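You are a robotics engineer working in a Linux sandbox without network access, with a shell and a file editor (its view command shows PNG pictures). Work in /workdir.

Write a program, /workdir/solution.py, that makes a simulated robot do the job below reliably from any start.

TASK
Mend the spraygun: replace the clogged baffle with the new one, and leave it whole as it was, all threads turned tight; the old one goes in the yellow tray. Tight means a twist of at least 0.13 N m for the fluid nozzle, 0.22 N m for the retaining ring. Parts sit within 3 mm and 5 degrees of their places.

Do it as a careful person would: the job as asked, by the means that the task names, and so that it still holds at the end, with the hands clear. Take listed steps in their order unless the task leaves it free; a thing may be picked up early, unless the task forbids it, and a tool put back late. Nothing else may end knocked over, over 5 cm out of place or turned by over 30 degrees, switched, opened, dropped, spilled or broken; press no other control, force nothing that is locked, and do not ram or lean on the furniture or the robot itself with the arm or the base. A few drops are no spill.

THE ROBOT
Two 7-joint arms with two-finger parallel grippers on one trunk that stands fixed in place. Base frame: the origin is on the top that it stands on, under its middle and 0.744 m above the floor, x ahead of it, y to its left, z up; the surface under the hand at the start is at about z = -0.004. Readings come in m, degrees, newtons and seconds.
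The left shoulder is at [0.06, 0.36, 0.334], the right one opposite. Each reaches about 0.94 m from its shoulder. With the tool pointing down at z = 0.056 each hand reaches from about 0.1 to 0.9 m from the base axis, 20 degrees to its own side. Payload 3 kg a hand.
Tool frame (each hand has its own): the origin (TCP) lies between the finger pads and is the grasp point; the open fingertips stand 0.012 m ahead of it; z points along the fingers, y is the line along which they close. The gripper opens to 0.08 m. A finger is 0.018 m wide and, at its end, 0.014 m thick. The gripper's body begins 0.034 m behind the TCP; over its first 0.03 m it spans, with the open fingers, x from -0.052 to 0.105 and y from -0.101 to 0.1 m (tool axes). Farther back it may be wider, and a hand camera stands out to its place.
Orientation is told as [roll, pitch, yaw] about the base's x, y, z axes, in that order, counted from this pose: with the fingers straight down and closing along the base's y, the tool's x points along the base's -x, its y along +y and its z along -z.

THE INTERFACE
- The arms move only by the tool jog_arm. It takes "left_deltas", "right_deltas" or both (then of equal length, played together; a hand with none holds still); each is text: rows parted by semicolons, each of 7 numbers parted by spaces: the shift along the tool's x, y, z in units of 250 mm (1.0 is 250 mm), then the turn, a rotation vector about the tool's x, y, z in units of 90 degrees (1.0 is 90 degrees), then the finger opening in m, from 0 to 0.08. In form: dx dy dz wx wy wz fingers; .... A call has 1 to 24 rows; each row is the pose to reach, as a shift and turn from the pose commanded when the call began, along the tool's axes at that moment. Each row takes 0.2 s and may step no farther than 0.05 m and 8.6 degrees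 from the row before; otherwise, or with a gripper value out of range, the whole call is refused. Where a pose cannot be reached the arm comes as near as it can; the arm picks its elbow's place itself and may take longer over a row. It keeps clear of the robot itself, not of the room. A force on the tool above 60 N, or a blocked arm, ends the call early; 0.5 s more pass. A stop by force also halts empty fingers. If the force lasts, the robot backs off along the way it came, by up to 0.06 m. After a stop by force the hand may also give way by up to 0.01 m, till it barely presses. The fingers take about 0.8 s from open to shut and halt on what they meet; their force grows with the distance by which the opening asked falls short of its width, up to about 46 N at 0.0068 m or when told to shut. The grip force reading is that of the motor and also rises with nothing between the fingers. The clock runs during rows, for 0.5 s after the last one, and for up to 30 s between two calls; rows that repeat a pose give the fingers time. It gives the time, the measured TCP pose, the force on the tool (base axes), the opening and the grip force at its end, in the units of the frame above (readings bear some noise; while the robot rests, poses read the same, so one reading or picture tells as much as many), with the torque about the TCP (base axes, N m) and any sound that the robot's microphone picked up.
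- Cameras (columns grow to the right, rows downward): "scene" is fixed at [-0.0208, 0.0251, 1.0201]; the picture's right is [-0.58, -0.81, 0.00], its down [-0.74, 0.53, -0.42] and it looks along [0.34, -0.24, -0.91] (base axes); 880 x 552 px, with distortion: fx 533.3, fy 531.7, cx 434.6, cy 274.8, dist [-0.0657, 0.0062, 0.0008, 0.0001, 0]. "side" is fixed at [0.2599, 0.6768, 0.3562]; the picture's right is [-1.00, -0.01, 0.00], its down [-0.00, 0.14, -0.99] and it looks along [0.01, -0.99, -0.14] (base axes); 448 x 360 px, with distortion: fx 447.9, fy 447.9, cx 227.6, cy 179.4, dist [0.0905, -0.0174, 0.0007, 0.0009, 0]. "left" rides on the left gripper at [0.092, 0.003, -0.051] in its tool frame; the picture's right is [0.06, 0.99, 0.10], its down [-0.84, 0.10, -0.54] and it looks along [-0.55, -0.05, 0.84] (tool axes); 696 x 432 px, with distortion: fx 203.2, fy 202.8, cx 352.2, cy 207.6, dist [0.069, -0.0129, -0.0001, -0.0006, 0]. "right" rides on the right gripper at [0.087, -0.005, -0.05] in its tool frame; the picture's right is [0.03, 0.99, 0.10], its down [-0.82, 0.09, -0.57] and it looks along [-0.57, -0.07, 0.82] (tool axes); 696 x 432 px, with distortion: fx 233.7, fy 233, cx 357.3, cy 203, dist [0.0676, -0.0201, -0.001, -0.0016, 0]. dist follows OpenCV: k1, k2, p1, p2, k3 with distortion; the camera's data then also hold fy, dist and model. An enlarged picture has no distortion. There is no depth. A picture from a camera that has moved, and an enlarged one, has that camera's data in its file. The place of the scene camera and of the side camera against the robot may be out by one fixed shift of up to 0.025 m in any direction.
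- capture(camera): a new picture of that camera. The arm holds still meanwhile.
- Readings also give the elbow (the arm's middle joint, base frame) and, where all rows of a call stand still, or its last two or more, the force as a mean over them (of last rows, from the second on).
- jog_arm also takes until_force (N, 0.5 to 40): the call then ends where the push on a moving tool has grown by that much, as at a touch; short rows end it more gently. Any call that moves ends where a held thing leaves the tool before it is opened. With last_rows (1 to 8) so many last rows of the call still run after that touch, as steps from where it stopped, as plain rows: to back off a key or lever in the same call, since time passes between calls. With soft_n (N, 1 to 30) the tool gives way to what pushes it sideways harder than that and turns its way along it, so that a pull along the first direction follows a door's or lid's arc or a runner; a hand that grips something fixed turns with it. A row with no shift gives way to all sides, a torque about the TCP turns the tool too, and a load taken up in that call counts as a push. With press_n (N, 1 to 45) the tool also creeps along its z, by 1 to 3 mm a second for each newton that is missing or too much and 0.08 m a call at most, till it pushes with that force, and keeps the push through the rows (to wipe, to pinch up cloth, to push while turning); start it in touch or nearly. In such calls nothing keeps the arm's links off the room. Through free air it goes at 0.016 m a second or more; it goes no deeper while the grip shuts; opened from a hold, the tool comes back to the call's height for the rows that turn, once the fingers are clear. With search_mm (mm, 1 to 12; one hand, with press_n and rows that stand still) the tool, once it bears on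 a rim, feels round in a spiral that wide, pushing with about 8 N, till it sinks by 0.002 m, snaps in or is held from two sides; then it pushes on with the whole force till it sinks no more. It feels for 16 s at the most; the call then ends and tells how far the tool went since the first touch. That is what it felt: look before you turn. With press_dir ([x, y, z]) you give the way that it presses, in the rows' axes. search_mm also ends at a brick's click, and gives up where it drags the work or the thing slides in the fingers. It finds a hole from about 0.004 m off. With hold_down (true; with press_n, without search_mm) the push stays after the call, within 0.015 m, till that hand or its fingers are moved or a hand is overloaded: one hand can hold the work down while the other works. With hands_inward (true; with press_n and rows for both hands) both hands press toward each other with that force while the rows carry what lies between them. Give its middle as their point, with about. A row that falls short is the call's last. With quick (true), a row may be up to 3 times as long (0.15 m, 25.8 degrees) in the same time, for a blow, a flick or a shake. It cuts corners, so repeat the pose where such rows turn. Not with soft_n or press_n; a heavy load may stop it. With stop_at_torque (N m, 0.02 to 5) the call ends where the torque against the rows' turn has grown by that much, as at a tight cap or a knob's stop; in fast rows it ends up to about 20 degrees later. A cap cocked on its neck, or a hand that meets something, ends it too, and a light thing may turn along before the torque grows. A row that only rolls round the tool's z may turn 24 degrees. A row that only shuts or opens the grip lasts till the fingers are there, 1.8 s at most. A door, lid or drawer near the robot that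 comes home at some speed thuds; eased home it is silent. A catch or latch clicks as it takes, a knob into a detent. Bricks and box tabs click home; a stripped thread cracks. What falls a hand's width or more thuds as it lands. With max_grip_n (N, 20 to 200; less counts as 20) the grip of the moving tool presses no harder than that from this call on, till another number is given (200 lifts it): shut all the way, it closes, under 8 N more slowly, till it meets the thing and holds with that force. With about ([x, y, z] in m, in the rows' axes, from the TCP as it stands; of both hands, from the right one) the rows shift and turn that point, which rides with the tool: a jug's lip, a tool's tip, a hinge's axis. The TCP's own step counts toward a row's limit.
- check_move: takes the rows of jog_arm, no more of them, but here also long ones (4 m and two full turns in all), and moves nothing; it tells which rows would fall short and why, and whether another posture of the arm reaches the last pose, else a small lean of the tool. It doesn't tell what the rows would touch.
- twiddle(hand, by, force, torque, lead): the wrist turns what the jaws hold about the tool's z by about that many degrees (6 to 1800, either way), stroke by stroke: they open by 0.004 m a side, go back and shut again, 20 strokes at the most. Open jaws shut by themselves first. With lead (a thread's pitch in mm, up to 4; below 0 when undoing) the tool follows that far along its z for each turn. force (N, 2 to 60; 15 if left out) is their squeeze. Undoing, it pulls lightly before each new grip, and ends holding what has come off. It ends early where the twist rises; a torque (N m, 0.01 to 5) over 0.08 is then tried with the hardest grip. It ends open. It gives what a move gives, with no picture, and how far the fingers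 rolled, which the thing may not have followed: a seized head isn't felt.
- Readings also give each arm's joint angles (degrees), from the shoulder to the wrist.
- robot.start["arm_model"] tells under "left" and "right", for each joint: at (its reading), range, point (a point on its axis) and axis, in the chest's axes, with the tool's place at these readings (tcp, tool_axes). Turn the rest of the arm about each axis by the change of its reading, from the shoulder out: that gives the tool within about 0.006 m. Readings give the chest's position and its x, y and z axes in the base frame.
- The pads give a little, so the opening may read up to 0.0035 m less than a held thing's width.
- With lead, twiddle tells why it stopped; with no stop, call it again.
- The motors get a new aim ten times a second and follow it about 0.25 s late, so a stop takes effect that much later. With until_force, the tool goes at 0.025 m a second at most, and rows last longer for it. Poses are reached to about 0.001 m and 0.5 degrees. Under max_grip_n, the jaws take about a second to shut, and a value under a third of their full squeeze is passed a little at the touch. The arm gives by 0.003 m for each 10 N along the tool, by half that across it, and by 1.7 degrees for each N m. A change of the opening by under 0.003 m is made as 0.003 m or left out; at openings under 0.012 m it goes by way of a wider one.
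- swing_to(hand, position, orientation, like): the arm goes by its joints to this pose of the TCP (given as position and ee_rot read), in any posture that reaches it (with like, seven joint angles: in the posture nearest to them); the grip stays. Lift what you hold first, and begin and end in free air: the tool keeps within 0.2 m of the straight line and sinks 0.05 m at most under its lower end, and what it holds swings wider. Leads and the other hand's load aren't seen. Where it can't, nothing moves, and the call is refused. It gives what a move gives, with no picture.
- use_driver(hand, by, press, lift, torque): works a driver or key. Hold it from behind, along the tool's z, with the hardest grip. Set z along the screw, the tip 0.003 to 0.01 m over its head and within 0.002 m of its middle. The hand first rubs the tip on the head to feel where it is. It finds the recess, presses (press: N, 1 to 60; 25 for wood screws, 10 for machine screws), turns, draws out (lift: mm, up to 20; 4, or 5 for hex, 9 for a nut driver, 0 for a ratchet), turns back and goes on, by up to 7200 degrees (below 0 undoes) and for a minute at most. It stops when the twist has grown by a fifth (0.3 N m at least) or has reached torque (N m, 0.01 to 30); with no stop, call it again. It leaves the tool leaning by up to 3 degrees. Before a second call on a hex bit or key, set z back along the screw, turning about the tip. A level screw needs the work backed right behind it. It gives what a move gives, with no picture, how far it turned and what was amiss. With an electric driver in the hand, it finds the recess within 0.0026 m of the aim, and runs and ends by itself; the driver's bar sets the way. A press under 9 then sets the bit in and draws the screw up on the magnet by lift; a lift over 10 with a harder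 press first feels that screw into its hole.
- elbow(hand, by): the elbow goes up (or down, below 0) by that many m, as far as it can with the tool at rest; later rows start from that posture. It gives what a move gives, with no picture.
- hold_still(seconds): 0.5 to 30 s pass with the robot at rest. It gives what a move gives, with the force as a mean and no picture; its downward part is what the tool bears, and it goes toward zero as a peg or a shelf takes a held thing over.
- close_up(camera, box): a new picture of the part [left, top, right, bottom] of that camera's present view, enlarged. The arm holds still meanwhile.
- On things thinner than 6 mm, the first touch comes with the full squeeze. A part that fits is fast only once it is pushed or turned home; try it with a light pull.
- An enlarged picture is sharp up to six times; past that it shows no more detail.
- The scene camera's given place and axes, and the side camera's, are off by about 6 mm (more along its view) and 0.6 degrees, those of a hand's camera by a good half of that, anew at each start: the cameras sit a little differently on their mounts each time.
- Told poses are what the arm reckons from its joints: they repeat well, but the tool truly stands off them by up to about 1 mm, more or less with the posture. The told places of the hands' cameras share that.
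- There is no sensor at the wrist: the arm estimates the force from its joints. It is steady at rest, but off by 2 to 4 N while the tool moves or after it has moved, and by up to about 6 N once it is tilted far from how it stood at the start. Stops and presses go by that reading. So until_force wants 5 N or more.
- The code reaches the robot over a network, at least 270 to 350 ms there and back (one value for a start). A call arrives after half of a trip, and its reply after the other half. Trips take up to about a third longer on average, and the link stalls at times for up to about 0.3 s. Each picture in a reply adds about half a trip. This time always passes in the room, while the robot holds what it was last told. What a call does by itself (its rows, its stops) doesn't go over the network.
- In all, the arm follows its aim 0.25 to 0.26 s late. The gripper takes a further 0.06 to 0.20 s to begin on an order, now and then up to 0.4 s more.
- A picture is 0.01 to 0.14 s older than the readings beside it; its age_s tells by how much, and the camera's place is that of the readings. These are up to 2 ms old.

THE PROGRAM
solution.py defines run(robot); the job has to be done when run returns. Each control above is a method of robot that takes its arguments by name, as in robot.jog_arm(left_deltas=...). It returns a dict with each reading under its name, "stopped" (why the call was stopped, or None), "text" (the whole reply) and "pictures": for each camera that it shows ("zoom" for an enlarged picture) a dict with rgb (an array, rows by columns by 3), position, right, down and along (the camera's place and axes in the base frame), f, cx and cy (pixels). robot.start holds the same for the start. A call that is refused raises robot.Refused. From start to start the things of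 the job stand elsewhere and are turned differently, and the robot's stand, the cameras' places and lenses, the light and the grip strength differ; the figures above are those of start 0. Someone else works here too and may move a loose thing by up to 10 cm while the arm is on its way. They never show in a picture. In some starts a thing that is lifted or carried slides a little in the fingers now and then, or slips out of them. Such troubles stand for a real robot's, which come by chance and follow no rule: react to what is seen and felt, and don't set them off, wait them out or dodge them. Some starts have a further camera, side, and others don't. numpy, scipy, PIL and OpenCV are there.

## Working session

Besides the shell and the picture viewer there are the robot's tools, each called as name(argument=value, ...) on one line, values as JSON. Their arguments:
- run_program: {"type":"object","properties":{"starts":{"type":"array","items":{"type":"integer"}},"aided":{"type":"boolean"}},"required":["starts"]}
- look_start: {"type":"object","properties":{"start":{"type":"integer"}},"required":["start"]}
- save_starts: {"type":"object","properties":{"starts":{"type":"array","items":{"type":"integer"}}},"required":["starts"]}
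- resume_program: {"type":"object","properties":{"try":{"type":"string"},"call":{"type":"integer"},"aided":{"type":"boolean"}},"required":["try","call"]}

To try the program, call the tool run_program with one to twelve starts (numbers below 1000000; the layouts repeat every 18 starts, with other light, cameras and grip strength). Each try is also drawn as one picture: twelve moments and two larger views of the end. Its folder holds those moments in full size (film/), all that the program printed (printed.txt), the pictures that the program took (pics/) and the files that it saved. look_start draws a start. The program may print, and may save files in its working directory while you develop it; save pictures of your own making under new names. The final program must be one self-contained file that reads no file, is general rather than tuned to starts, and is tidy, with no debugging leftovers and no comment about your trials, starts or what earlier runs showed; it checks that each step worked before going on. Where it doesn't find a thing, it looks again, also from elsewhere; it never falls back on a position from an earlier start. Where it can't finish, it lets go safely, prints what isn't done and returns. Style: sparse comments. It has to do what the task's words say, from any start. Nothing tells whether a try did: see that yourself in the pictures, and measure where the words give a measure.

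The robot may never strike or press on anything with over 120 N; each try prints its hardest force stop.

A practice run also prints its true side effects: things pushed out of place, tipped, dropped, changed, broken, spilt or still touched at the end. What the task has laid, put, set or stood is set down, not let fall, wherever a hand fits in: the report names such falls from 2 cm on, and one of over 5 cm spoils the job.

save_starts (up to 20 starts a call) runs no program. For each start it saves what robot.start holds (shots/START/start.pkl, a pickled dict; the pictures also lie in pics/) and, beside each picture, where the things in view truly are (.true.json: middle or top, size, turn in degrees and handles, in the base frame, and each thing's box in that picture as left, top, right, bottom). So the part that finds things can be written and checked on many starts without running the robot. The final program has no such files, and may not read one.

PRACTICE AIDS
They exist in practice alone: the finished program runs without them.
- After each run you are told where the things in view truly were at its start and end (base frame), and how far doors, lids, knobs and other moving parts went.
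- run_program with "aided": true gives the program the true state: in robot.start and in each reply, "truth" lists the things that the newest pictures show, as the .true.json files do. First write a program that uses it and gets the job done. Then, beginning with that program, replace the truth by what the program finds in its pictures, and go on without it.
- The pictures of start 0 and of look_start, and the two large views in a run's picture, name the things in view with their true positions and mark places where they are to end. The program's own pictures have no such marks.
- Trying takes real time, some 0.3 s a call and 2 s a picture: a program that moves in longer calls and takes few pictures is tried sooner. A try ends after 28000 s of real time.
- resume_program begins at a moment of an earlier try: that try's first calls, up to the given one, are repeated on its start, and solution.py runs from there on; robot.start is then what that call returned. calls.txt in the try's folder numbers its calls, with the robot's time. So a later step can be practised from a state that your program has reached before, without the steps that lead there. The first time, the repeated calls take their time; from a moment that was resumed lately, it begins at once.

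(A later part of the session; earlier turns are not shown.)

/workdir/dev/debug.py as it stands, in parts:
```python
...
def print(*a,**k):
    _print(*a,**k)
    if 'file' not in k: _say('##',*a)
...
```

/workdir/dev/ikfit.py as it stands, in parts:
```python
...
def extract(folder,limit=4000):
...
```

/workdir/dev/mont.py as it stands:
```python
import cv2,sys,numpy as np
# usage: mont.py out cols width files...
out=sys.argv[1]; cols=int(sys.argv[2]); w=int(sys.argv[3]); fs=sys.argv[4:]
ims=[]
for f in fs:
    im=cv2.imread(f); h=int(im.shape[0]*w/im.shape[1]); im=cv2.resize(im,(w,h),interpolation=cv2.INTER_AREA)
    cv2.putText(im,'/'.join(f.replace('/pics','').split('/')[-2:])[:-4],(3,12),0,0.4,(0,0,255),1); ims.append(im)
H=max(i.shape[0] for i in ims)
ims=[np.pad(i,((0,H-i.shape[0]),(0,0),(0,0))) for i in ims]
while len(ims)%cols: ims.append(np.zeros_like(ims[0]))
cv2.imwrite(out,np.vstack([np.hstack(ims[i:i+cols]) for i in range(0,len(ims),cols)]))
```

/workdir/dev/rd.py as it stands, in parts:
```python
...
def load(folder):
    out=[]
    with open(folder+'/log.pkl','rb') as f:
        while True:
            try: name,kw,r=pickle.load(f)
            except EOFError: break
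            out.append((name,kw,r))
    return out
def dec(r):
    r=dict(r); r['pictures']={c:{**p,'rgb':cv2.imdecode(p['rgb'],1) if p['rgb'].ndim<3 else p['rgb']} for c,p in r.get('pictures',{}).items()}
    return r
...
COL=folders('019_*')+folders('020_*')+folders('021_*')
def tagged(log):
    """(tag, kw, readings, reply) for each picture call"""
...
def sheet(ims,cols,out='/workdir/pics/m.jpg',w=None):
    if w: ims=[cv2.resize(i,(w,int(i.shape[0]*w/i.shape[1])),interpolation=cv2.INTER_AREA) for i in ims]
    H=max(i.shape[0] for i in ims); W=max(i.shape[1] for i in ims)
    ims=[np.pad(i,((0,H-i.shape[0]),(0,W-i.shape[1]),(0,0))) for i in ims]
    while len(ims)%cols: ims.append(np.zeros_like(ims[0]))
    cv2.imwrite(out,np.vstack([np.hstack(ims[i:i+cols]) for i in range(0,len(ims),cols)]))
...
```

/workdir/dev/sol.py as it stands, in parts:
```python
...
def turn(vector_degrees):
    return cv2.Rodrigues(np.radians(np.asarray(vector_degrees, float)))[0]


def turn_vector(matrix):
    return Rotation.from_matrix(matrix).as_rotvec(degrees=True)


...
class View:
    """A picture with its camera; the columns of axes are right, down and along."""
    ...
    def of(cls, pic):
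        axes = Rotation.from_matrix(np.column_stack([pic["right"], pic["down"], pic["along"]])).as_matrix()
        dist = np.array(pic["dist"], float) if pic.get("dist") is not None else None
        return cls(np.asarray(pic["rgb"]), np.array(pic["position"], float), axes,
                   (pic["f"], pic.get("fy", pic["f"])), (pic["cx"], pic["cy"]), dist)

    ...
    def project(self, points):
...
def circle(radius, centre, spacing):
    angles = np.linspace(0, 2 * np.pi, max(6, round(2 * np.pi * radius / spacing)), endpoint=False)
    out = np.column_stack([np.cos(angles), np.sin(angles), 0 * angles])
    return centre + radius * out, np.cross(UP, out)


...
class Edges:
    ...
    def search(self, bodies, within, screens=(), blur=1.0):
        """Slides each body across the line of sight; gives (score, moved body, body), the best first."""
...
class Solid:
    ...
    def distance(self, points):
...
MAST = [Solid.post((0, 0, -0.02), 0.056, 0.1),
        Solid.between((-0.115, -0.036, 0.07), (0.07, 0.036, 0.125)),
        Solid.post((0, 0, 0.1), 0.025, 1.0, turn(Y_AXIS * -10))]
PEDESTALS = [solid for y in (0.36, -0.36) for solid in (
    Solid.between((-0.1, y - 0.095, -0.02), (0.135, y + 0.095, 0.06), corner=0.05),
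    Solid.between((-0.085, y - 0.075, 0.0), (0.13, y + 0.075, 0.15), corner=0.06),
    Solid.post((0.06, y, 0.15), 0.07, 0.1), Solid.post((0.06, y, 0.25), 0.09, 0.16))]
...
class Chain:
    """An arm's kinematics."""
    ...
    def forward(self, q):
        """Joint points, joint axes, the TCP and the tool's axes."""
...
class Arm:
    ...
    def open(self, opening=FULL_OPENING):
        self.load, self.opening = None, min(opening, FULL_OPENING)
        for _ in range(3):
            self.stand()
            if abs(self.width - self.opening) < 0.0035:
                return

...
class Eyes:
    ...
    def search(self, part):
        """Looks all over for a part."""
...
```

```bash
cd /workdir && ls -la --time-style=full-iso runs/024_*/log.pkl runs/024_*/film.png | cut -c30-; cat > dev/selffit.py <<'E'
import sys; sys.path.insert(0,'dev')
import pickle,re,glob,numpy as np,sol,cv2,os
from ikfit import extract
from sol import *
np.set_printoptions(precision=0,suppress=True,linewidth=220)
if not os.path.exists('/tmp/sf.pkl'):
    D=[d for f in glob.glob('runs/024_*') for d in extract(f) if d['name']=='check_move']
    D+=[d for d in pickle.load(open('/tmp/ik.pkl','rb')) if d['name']=='check_move' and d['n']<1600][::6]
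    S=[]
    for d in D:
        chs={s:Chain(d['start']['arm_model'][s],np.array(d['start']['chest position']),1 if s=='left' else -1) for s in('left','right')}
        ch=chs[d['side']]; oth=chs['left' if d['side']=='right' else 'right']
        m=re.search(r'\(row (\d+): (.*?); short by ([\d.]+) m and ([\d.]+)',d['text'])
        q=d['q0'].copy(); qs=[]
        for i,((P0,R0),(P1,R1)) in enumerate(zip(d['poses'],d['poses'][1:]),1):
            L=np.linalg.norm(P1-P0); tv=turn_vector(R1@R0.T); end=1
            if m and i==int(m[1]): end=max(0,1-float(m[3])/max(L,1e-6))
            for t in np.linspace(0,end,int(L/0.02+np.linalg.norm(tv)/10)+2)[1:]:
                P=P0+(P1-P0)*t; R=turn(tv*t)@R0
                for _ in range(2):
                    pts,ax,tcp,tool=ch.forward(q)
                    e=np.r_[P-tcp,cv2.Rodrigues(R@tool.T)[0].ravel()]
                    q=q+np.degrees(np.linalg.pinv(np.vstack([np.cross(ax,tcp-pts).T,ax.T]))@e)
                qs.append(q)
            if end<1 or (m and i==int(m[1])): break
        S.append(dict(why=m[2] if m else 'ok',side=d['side'],fk=[ch.forward(q) for q in qs],other=oth.forward(d['qo']),q=q,end=end,text=d['text']))
    pickle.dump(S,open('/tmp/sf.pkl','wb'))
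S=pickle.load(open('/tmp/sf.pkl','rb'))
import collections; print(collections.Counter(s['why'] for s in S))
def links(fk):
    p,a,tcp,tool=fk; u=a[4]*np.sign(a[4]@(p[5]-p[3])); z=tool[:,2]
    return dict(sh=(p[0]-.065*a[1],p[0]+.065*a[1],.06),up=(p[0],p[2],.06),el=(p[3]-.06*a[3],p[3]+.06*a[3],.055),
        fa=(p[5]-.31*u,p[5]-.18*u,.055),bar=(p[5]-.18*u+.05*a[5],p[5]+.08*a[5],.04),wr=(p[5]-0.0*a[5],p[5]+.08*a[5],.05),
        l7=(tcp-.25*z,tcp-.13*z,.045),hand=(tcp-.07*z-.075*tool[:,1],tcp-.07*z+.075*tool[:,1],.035),cam=(tcp-.07*z+.09*tool[:,0],tcp-.12*z+.05*tool[:,0],.03),fing=(tcp-.01*z-.045*tool[:,1],tcp-.01*z+.045*tool[:,1],.018))
def gaps(fk,other,sign):
    L=links(fk); O=links(other); out={}
    for k,(a,b,r) in L.items():
        if k in('sh','up'): continue
        pts=np.linspace(a,b,7)
        for n,s in list(zip(('mfoot','mplate','mast'),MAST))+[(('own' if s.centre[1]*sign>0 else 'oth')+str(i%4),s) for i,s in enumerate(PEDESTALS) if i%4<3]:
            out[k,n]=s.distance(pts).min()-r
        for n,(c,d,r2) in [('o_'+n,v) for n,v in O.items()]+([('ownsh',L['sh'])] if k not in('el','fa') else []):
            out[k,n]=np.linalg.norm(pts[:,None]-np.linspace(c,d,7),axis=-1).min()-r-r2
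    return out
R=collections.defaultdict(list); OK=collections.defaultdict(list)
for s in S:
    sign=1 if s['side']=='left' else -1
    if 'meet' in s['why']:
        g=gaps(s['fk'][-1],s['other'],sign); k=min(g,key=g.get); R[s['why'][-10:],k].append(g[k]*1000)
    for fk in s['fk'][:-2 if s['why']!='ok' else None][-8:]:
        g=gaps(fk,s['other'],sign); k=min(g,key=g.get); OK[k].append(g[k]*1000)
for k in sorted(R): print(k,len(R[k]),np.percentile(R[k],[0,25,50,75,100]),'ok min',np.sort(OK[k[1]])[:3])
for s in [s for s in S if 'joint' in s['why'] or 'stre' in s['why']][::4][:25]: print(s['why'][:22],s['q'],s['fk'][-1][2]*1000)
E
python3 dev/selffit.py
```

```text
136 1970-01-01 00:00:00.000000000 +0000 runs/024_start36/film.png
026 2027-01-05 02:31:37.757388362 +0000 runs/024_start36/log.pkl
352 1970-01-01 00:00:00.000000000 +0000 runs/024_start38/film.png
502 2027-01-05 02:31:46.270302547 +0000 runs/024_start38/log.pkl
169 1970-01-01 00:00:00.000000000 +0000 runs/024_start39/film.png
368 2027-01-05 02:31:46.289086365 +0000 runs/024_start39/log.pkl
Counter({'the arm would meet the other arm': 334, "the arm would meet the robot's body": 298, 'ok': 109, 'joint 4 at its end (1 is at the shoulder)': 53, 'joint 2, 4 at its end (1 is at the shoulder)': 40, 'the arm is stretched': 17, 'joint 4, 6 at its end (1 is at the shoulder)': 8, 'joint 4, 7 at its end (1 is at the shoulder)': 3, 'joint 2, 7 at its end (1 is at the shoulder)': 1})
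(' other arm', ('bar', 'mast')) 1 [-45. -45. -45. -45. -45.] ok min [-45. -45. -45.]
(' other arm', ('cam', 'o_fa')) 2 [-13. -12. -10.  -9.  -8.] ok min [13. 14. 15.]
(' other arm', ('cam', 'o_sh')) 4 [ 2.  9. 13. 15. 15.] ok min [13. 19. 20.]
(' other arm', ('el', 'mast')) 4 [-15. -15. -12.  -8.  -4.] ok min [-37. -36. -34.]
(' other arm', ('fa', 'mast')) 2 [-42. -40. -39. -37. -36.] ok min [-42. -42. -42.]
(' other arm', ('fing', 'o_bar')) 14 [-18.  -9.  -7.  -3.  12.] ok min [2. 5. 7.]
(' other arm', ('fing', 'o_l7')) 1 [6. 6. 6. 6. 6.] ok min [14. 17. 21.]
(' other arm', ('fing', 'o_sh')) 2 [20. 22. 23. 25. 26.] ok min [36. 44. 52.]
(' other arm', ('fing', 'oth0')) 1 [40. 40. 40. 40. 40.] ok min [39. 49. 55.]
(' other arm', ('hand', 'o_fa')) 5 [-7. -7.  4.  7.  7.] ok min [23. 24. 26.]
(' other arm', ('hand', 'o_sh')) 215 [ 5. 42. 42. 42. 43.] ok min [16. 17. 17.]
(' other arm', ('hand', 'o_up')) 6 [18. 19. 24. 28. 37.] ok min [24. 26. 27.]
(' other arm', ('hand', 'oth1')) 1 [24. 24. 24. 24. 24.] ok min [32. 34. 35.]
(' other arm', ('hand', 'oth2')) 6 [17. 20. 21. 22. 27.] ok min [16. 17. 19.]
(' other arm', ('l7', 'o_el')) 7 [12. 14. 15. 20. 27.] ok min [17. 18. 20.]
(' other arm', ('l7', 'o_sh')) 34 [10. 17. 24. 28. 46.] ok min [12. 15. 17.]
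(' other arm', ('l7', 'o_up')) 5 [-24.   5.  13.  16.  38.] ok min [-17. -14. -10.]
(' other arm', ('l7', 'oth2')) 1 [2. 2. 2. 2. 2.] ok min [1. 1. 3.]
(' other arm', ('wr', 'mast')) 4 [-69. -31.  -9.   5.  21.] ok min [-69. -69. -68.]
(' other arm', ('wr', 'o_el')) 3 [10. 18. 26. 29. 32.] ok min [18. 21. 25.]
(' other arm', ('wr', 'o_fa')) 3 [-37. -20.  -4.  -0.   3.] ok min [-2.  0.  4.]
(' other arm', ('wr', 'o_sh')) 11 [-1.  5.  9. 12. 73.] ok min [-7. -1.  6.]
(' other arm', ('wr', 'o_up')) 1 [24. 24. 24. 24. 24.] ok min []
(' other arm', ('wr', 'oth2')) 1 [-6. -6. -6. -6. -6.] ok min [-9. -2.  5.]
("bot's body", ('bar', 'mast')) 12 [-45. -36. -32. -16.  16.] ok min [-45. -45. -45.]
("bot's body", ('bar', 'ownsh')) 12 [30. 41. 48. 59. 66.] ok min [ 6. 12. 13.]
("bot's body", ('cam', 'mast')) 9 [-34. -23. -20. -15.  40.] ok min [-13. -13.  -8.]
("bot's body", ('cam', 'mfoot')) 2 [-11.  -8.  -5.  -3.  -0.] ok min [2. 5. 7.]
("bot's body", ('cam', 'mplate')) 14 [-53. -43. -33. -26. -21.] ok min [-39. -37. -34.]
("bot's body", ('cam', 'oth0')) 1 [8. 8. 8. 8. 8.] ok min [24. 33. 42.]
("bot's body", ('cam', 'own0')) 1 [-5. -5. -5. -5. -5.] ok min [ 8. 14. 19.]
("bot's body", ('cam', 'own1')) 6 [19. 19. 20. 20. 31.] ok min [37. 38. 38.]
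("bot's body", ('cam', 'own2')) 2 [ 1.  5.  8. 12. 15.] ok min [18. 19. 27.]
("bot's body", ('cam', 'ownsh')) 16 [ 2. 37. 49. 54. 55.] ok min [ 8. 11. 12.]
("bot's body", ('el', 'mplate')) 1 [16. 16. 16. 16. 16.] ok min [24. 30. 36.]
("bot's body", ('fa', 'mast')) 1 [-34. -34. -34. -34. -34.] ok min [-42. -42. -42.]
("bot's body", ('fing', 'mast')) 1 [24. 24. 24. 24. 24.] ok min [42. 43. 54.]
("bot's body", ('fing', 'mplate')) 11 [-32. -28. -24. -16.  37.] ok min [-14. -13.  -3.]
("bot's body", ('fing', 'oth0')) 1 [19. 19. 19. 19. 19.] ok min [39. 49. 55.]
("bot's body", ('fing', 'ownsh')) 7 [-1. 10. 11. 15. 18.] ok min [10. 26. 39.]
("bot's body", ('hand', 'mast')) 23 [-28. -17. -11.   1.  27.] ok min [-22. -13.  -9.]
("bot's body", ('hand', 'mfoot')) 5 [-25. -21. -20. -17.  -5.] ok min [-21. -18. -18.]
("bot's body", ('hand', 'mplate')) 30 [-51. -41. -33. -24.  15.] ok min [-36. -33. -32.]
("bot's body", ('hand', 'oth0')) 26 [ 5.  8. 10. 12. 22.] ok min [10. 10. 10.]
("bot's body", ('hand', 'oth1')) 13 [18. 20. 23. 25. 34.] ok min [32. 34. 35.]
("bot's body", ('hand', 'oth2')) 1 [15. 15. 15. 15. 15.] ok min [16. 17. 19.]
("bot's body", ('hand', 'own0')) 3 [ 9. 10. 10. 11. 12.] ok min [22. 26. 30.]
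("bot's body", ('hand', 'own1')) 2 [26. 27. 27. 28. 29.] ok min []
("bot's body", ('hand', 'ownsh')) 16 [ 9. 13. 17. 34. 69.] ok min [23. 25. 29.]
("bot's body", ('l7', 'mast')) 4 [-29. -26. -24. -21. -16.] ok min [-24. -16. -16.]
("bot's body", ('l7', 'mplate')) 2 [-28. -26. -25. -24. -23.] ok min [-14. -13. -11.]
("bot's body", ('l7', 'o_sh')) 5 [20. 25. 29. 30. 32.] ok min [12. 15. 17.]
("bot's body", ('l7', 'o_up')) 1 [0. 0. 0. 0. 0.] ok min [-17. -14. -10.]
("bot's body", ('l7', 'oth2')) 4 [-7. -6. -3. -0.  1.] ok min [1. 1. 3.]
("bot's body", ('wr', 'mast')) 24 [-50. -35. -25.  -9.  47.] ok min [-69. -69. -68.]
("bot's body", ('wr', 'o_sh')) 2 [-18.  -8.   2.  12.  22.] ok min [-7. -1.  6.]
("bot's body", ('wr', 'oth2')) 3 [-21. -13.  -4.  -2.  -0.] ok min [-9. -2.  5.]
("bot's body", ('wr', 'own2')) 30 [-82. -34. -16.   2.  15.] ok min [-71. -65. -63.]
("bot's body", ('wr', 'ownsh')) 7 [21. 74. 77. 77. 87.] ok min [21. 27. 30.]
joint 4 at its end (1  [-15. -34.   2. 180.   2.  34.  63.] [314. 423. 163.]
joint 2, 4 at its end  [ -5. -43. -13. 182.   1.  57.  30.] [245. 376. 162.]
joint 4 at its end (1  [ 56. -13.  21. 179.  36.  33.  11.] [101. 166.  81.]
joint 4 at its end (1  [ 18.  -9. -18. 181. -23.   8. -74.] [307. 327.  82.]
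joint 2, 4 at its end  [ 46. -98.   7. 172.   7. 107.  27.] [ 116. -265.  351.]
joint 2, 4 at its end  [ 28. -98.  -1. 172.  -1. 107. -14.] [ 156. -313.  351.]
joint 4, 7 at its end  [  65.   -9.   -3.  182.   -4.    7. -152.] [ 170. -138.   80.]
joint 2, 4 at its end  [  9. -66.  -0. 180.  -1.  66.  26.] [ 276. -328.  251.]
joint 4 at its end (1  [  91.   -3.  -50.  173.  128.   12. -164.] [ 239. -237.   61.]
joint 2, 4 at its end  [ 44. -41.   7. 181.   3.  60.  -8.] [180. 231. 160.]
joint 4 at its end (1  [  66.   -3.  -30.  174.   76.   18. -152.] [266. 222.  67.]
joint 4 at its end (1  [  5.  -8.   2. 182.   1.   7.  39.] [309. 333.  80.]
joint 4 at its end (1  [ 34. -14.   4. 181.  18.  32.   9.] [203. 239.  80.]
joint 4 at its end (1  [ -8.  -8. -11. 181. -14.   7.   3.] [303. 417.  80.]
joint 4 at its end (1  [ 54. -13.  19. 181.  14.  47.  -2.] [  92. -241.   79.]
joint 2, 4 at its end  [  60.  -35.   -0.  181.   -0.   34. -110.] [ 190. -139.  159.]
the arm is stretched [ 52.  55.  12.  32.  15. 119.  47.] [358. 245. 349.]
joint 2, 4 at its end  [ 36. -99.  -1. 172.  -1. 107. -40.] [ 149. -299.  349.]
joint 4 at its end (1  [ 46. -29. -17. 180.  27.  18. -81.] [306. 194. 160.]
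joint 4, 6 at its end  [ -45.   21.   42.  180.   43.  -20. -131.] [266. 408.  20.]
joint 4 at its end (1  [ 16.  -8.  -3. 182.  -3.   7.  -5.] [302. 298.  80.]
joint 2, 4 at its end  [ 47. -99.   3. 172.   4. 107. -25.] [122. 273. 350.]
joint 4 at its end (1  [ 30. -64.   6. 179.   6.  65.  10.] [244. 234. 250.]
joint 4 at its end (1  [ 16.  -8. -26. 181. -27.   8. -93.] [310. 358.  80.]
joint 2, 4 at its end  [ 33. -36.  -2. 181.  -1.  34. -32.] [ 275. -223.  160.]
```

```bash
cd /workdir && cat > /tmp/t.py <<'E'
import sys; sys.path.insert(0,'dev')
from rd import *; from sol import *
ims=[]
for f in COL:
    log=load(f)
    c=[x for x in tagged(log) if x[3].get('camera')=='scene' and 'box' not in x[3]][0]
    v=View.of(dec(c[4])['pictures']['scene']); im=v.rgb[...,::-1].copy()
    for y in(0.68,-0.68):
        uv=v.project(np.array([[0.3,y,0],[0.3,y,0.46]])).astype(int); cv2.line(im,tuple(uv[0]),tuple(uv[1]),(0,0,255),4); cv2.circle(im,tuple(uv[0]),12,(0,0,255),3)
    cv2.putText(im,str(int(f.split('start')[-1])%18),(400,540),0,1.5,(255,0,255),3); ims.append(im)
sheet(ims,4,w=440)
E
python3 /tmp/t.py
```

```text
(no output)
```

View /workdir/pics/m.jpg

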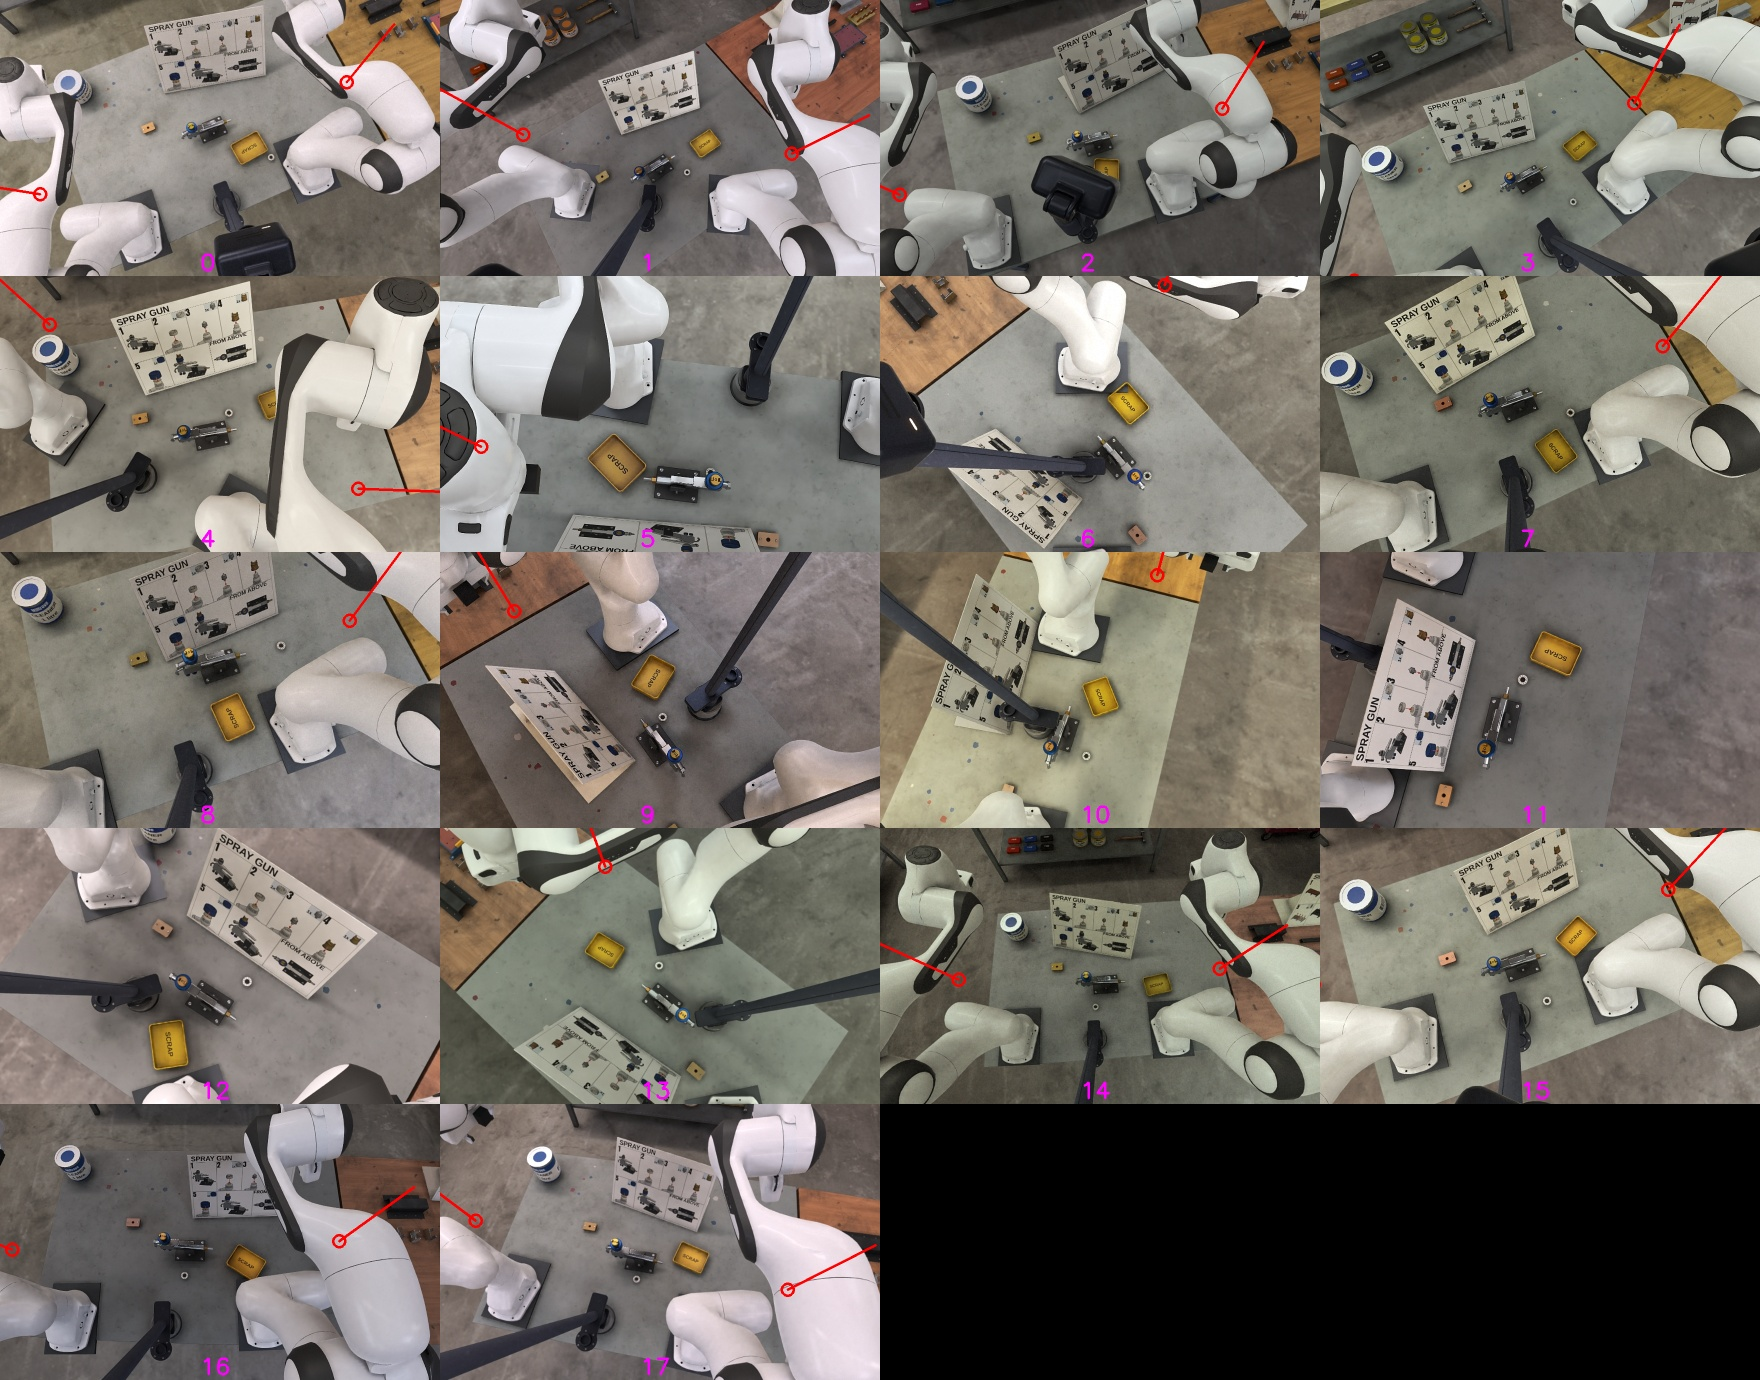

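```bash
cd /workdir && sed -e 's/^    p,a,tcp,tool=fk; u=/    p,a,tcp,tool=fk; a=a.copy(); a[5]*=-np.sign(p[0][1]); u=/' -e "s/list(zip(('mfoot','mplate','mast'),MAST))/[('post',Solid.post((0,0,0),0.02,0.4))]/" -e "s/\[('ownsh',L\['sh'\])\]/[('ownsh',L['sh']),('ownup',L['up'])]/" -e '$d' dev/selffit.py > /tmp/sf2.py && python3 /tmp/sf2.py | grep -v ") [12] \["; python3 dev/mont.py pics/m.jpg 2 800 runs/023_start39/film/*0[5]*.png runs/007_start0/film.png; ls runs/023_start39/film | head -20
```

```text
Counter({'the arm would meet the other arm': 334, "the arm would meet the robot's body": 298, 'ok': 109, 'joint 4 at its end (1 is at the shoulder)': 53, 'joint 2, 4 at its end (1 is at the shoulder)': 40, 'the arm is stretched': 17, 'joint 4, 6 at its end (1 is at the shoulder)': 8, 'joint 4, 7 at its end (1 is at the shoulder)': 3, 'joint 2, 7 at its end (1 is at the shoulder)': 1})
(' other arm', ('bar', 'post')) 4 [-6. -2.  1.  5. 14.] ok min [-59. -55. -53.]
(' other arm', ('cam', 'o_sh')) 3 [ 2.  7. 12. 13. 15.] ok min [13. 19. 20.]
(' other arm', ('fing', 'o_fa')) 4 [-3.  0.  8. 15. 16.] ok min [24. 28. 37.]
(' other arm', ('fing', 'o_l7')) 3 [5. 5. 6. 6. 6.] ok min [13. 13. 14.]
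(' other arm', ('hand', 'o_fa')) 14 [-7. -3.  2.  7. 19.] ok min [-12. -11. -10.]
(' other arm', ('hand', 'o_sh')) 44 [ 5. 18. 29. 38. 42.] ok min [16. 17. 17.]
(' other arm', ('hand', 'o_up')) 5 [18. 19. 21. 27. 29.] ok min [24. 26. 27.]
(' other arm', ('hand', 'oth2')) 5 [17. 20. 22. 22. 27.] ok min [32. 35. 40.]
(' other arm', ('l7', 'o_el')) 6 [12. 14. 15. 16. 23.] ok min [17. 18. 20.]
(' other arm', ('l7', 'o_sh')) 30 [10. 17. 24. 28. 38.] ok min [12. 15. 17.]
(' other arm', ('l7', 'o_up')) 5 [-24.   5.  16.  28.  38.] ok min [-17. -14. -10.]
(' other arm', ('wr', 'o_el')) 4 [ 2.  8. 18. 28. 32.] ok min [ 9. 12. 15.]
(' other arm', ('wr', 'o_fa')) 7 [-37. -23.  -4.   4.  13.] ok min [-32. -29. -26.]
(' other arm', ('wr', 'o_sh')) 18 [-2.  2.  6. 11. 26.] ok min [-46. -45. -41.]
(' other arm', ('wr', 'post')) 172 [-18. -18. -18. -18.  19.] ok min [-67. -66. -63.]
("bot's body", ('bar', 'ownsh')) 13 [-20.  37.  45.  59.  61.] ok min [-14. -10.  -7.]
("bot's body", ('bar', 'ownup')) 3 [64. 65. 66. 68. 70.] ok min [54. 54. 55.]
("bot's body", ('bar', 'post')) 36 [-56. -45. -30. -11.  17.] ok min [-59. -55. -53.]
("bot's body", ('cam', 'own1')) 8 [19. 19. 20. 24. 31.] ok min [37. 38. 38.]
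("bot's body", ('cam', 'own2')) 3 [ 1.  8. 15. 27. 39.] ok min [18. 19. 27.]
("bot's body", ('cam', 'ownsh')) 16 [ 2. 37. 49. 54. 55.] ok min [ 8. 11. 12.]
("bot's body", ('cam', 'post')) 14 [-33. -13.  -5.   7.  23.] ok min [-34. -27. -22.]
("bot's body", ('fa', 'post')) 5 [-34. -33. -32. -16.   1.] ok min [-29.]
("bot's body", ('fing', 'ownsh')) 7 [-1. 10. 11. 15. 18.] ok min [10. 26. 39.]
("bot's body", ('hand', 'oth0')) 20 [ 5.  8.  9. 12. 20.] ok min [12. 14. 15.]
("bot's body", ('hand', 'oth1')) 10 [18. 20. 23. 25. 29.] ok min [32. 34. 37.]
("bot's body", ('hand', 'own0')) 3 [ 9. 10. 10. 11. 12.] ok min [22. 23. 26.]
("bot's body", ('hand', 'ownsh')) 15 [ 9. 13. 17. 29. 69.] ok min [23. 25. 29.]
("bot's body", ('hand', 'post')) 33 [-50. -19. -12.   6.  44.] ok min [-26. -20. -19.]
("bot's body", ('l7', 'oth2')) 4 [-7. -6. -3. -0.  1.] ok min [1. 1. 3.]
("bot's body", ('l7', 'post')) 8 [-63. -35. -23.  -2.  14.] ok min [-42. -42. -40.]
("bot's body", ('wr', 'o_sh')) 5 [-18.  10.  11.  18.  22.] ok min [-46. -45. -41.]
("bot's body", ('wr', 'oth2')) 4 [-21.  -9.  -4.  -3.  -0.] ok min [-9. -2.  5.]
("bot's body", ('wr', 'own2')) 30 [-84. -34. -14.   1.  19.] ok min [-71. -71. -65.]
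("bot's body", ('wr', 'ownsh')) 3 [77. 77. 77. 77. 77.] ok min [21. 31. 32.]
("bot's body", ('wr', 'post')) 51 [-66. -48. -29. -20.  17.] ok min [-67. -66. -63.]
00_0s.png
01_61s.png
02_130s.png
03_557s.png
04_937s.png
05_1275s.png
06_1736s.png
07_2363s.png
08_3055s.png
09_3752s.png
10_4377s.png
11_5046s.png
```

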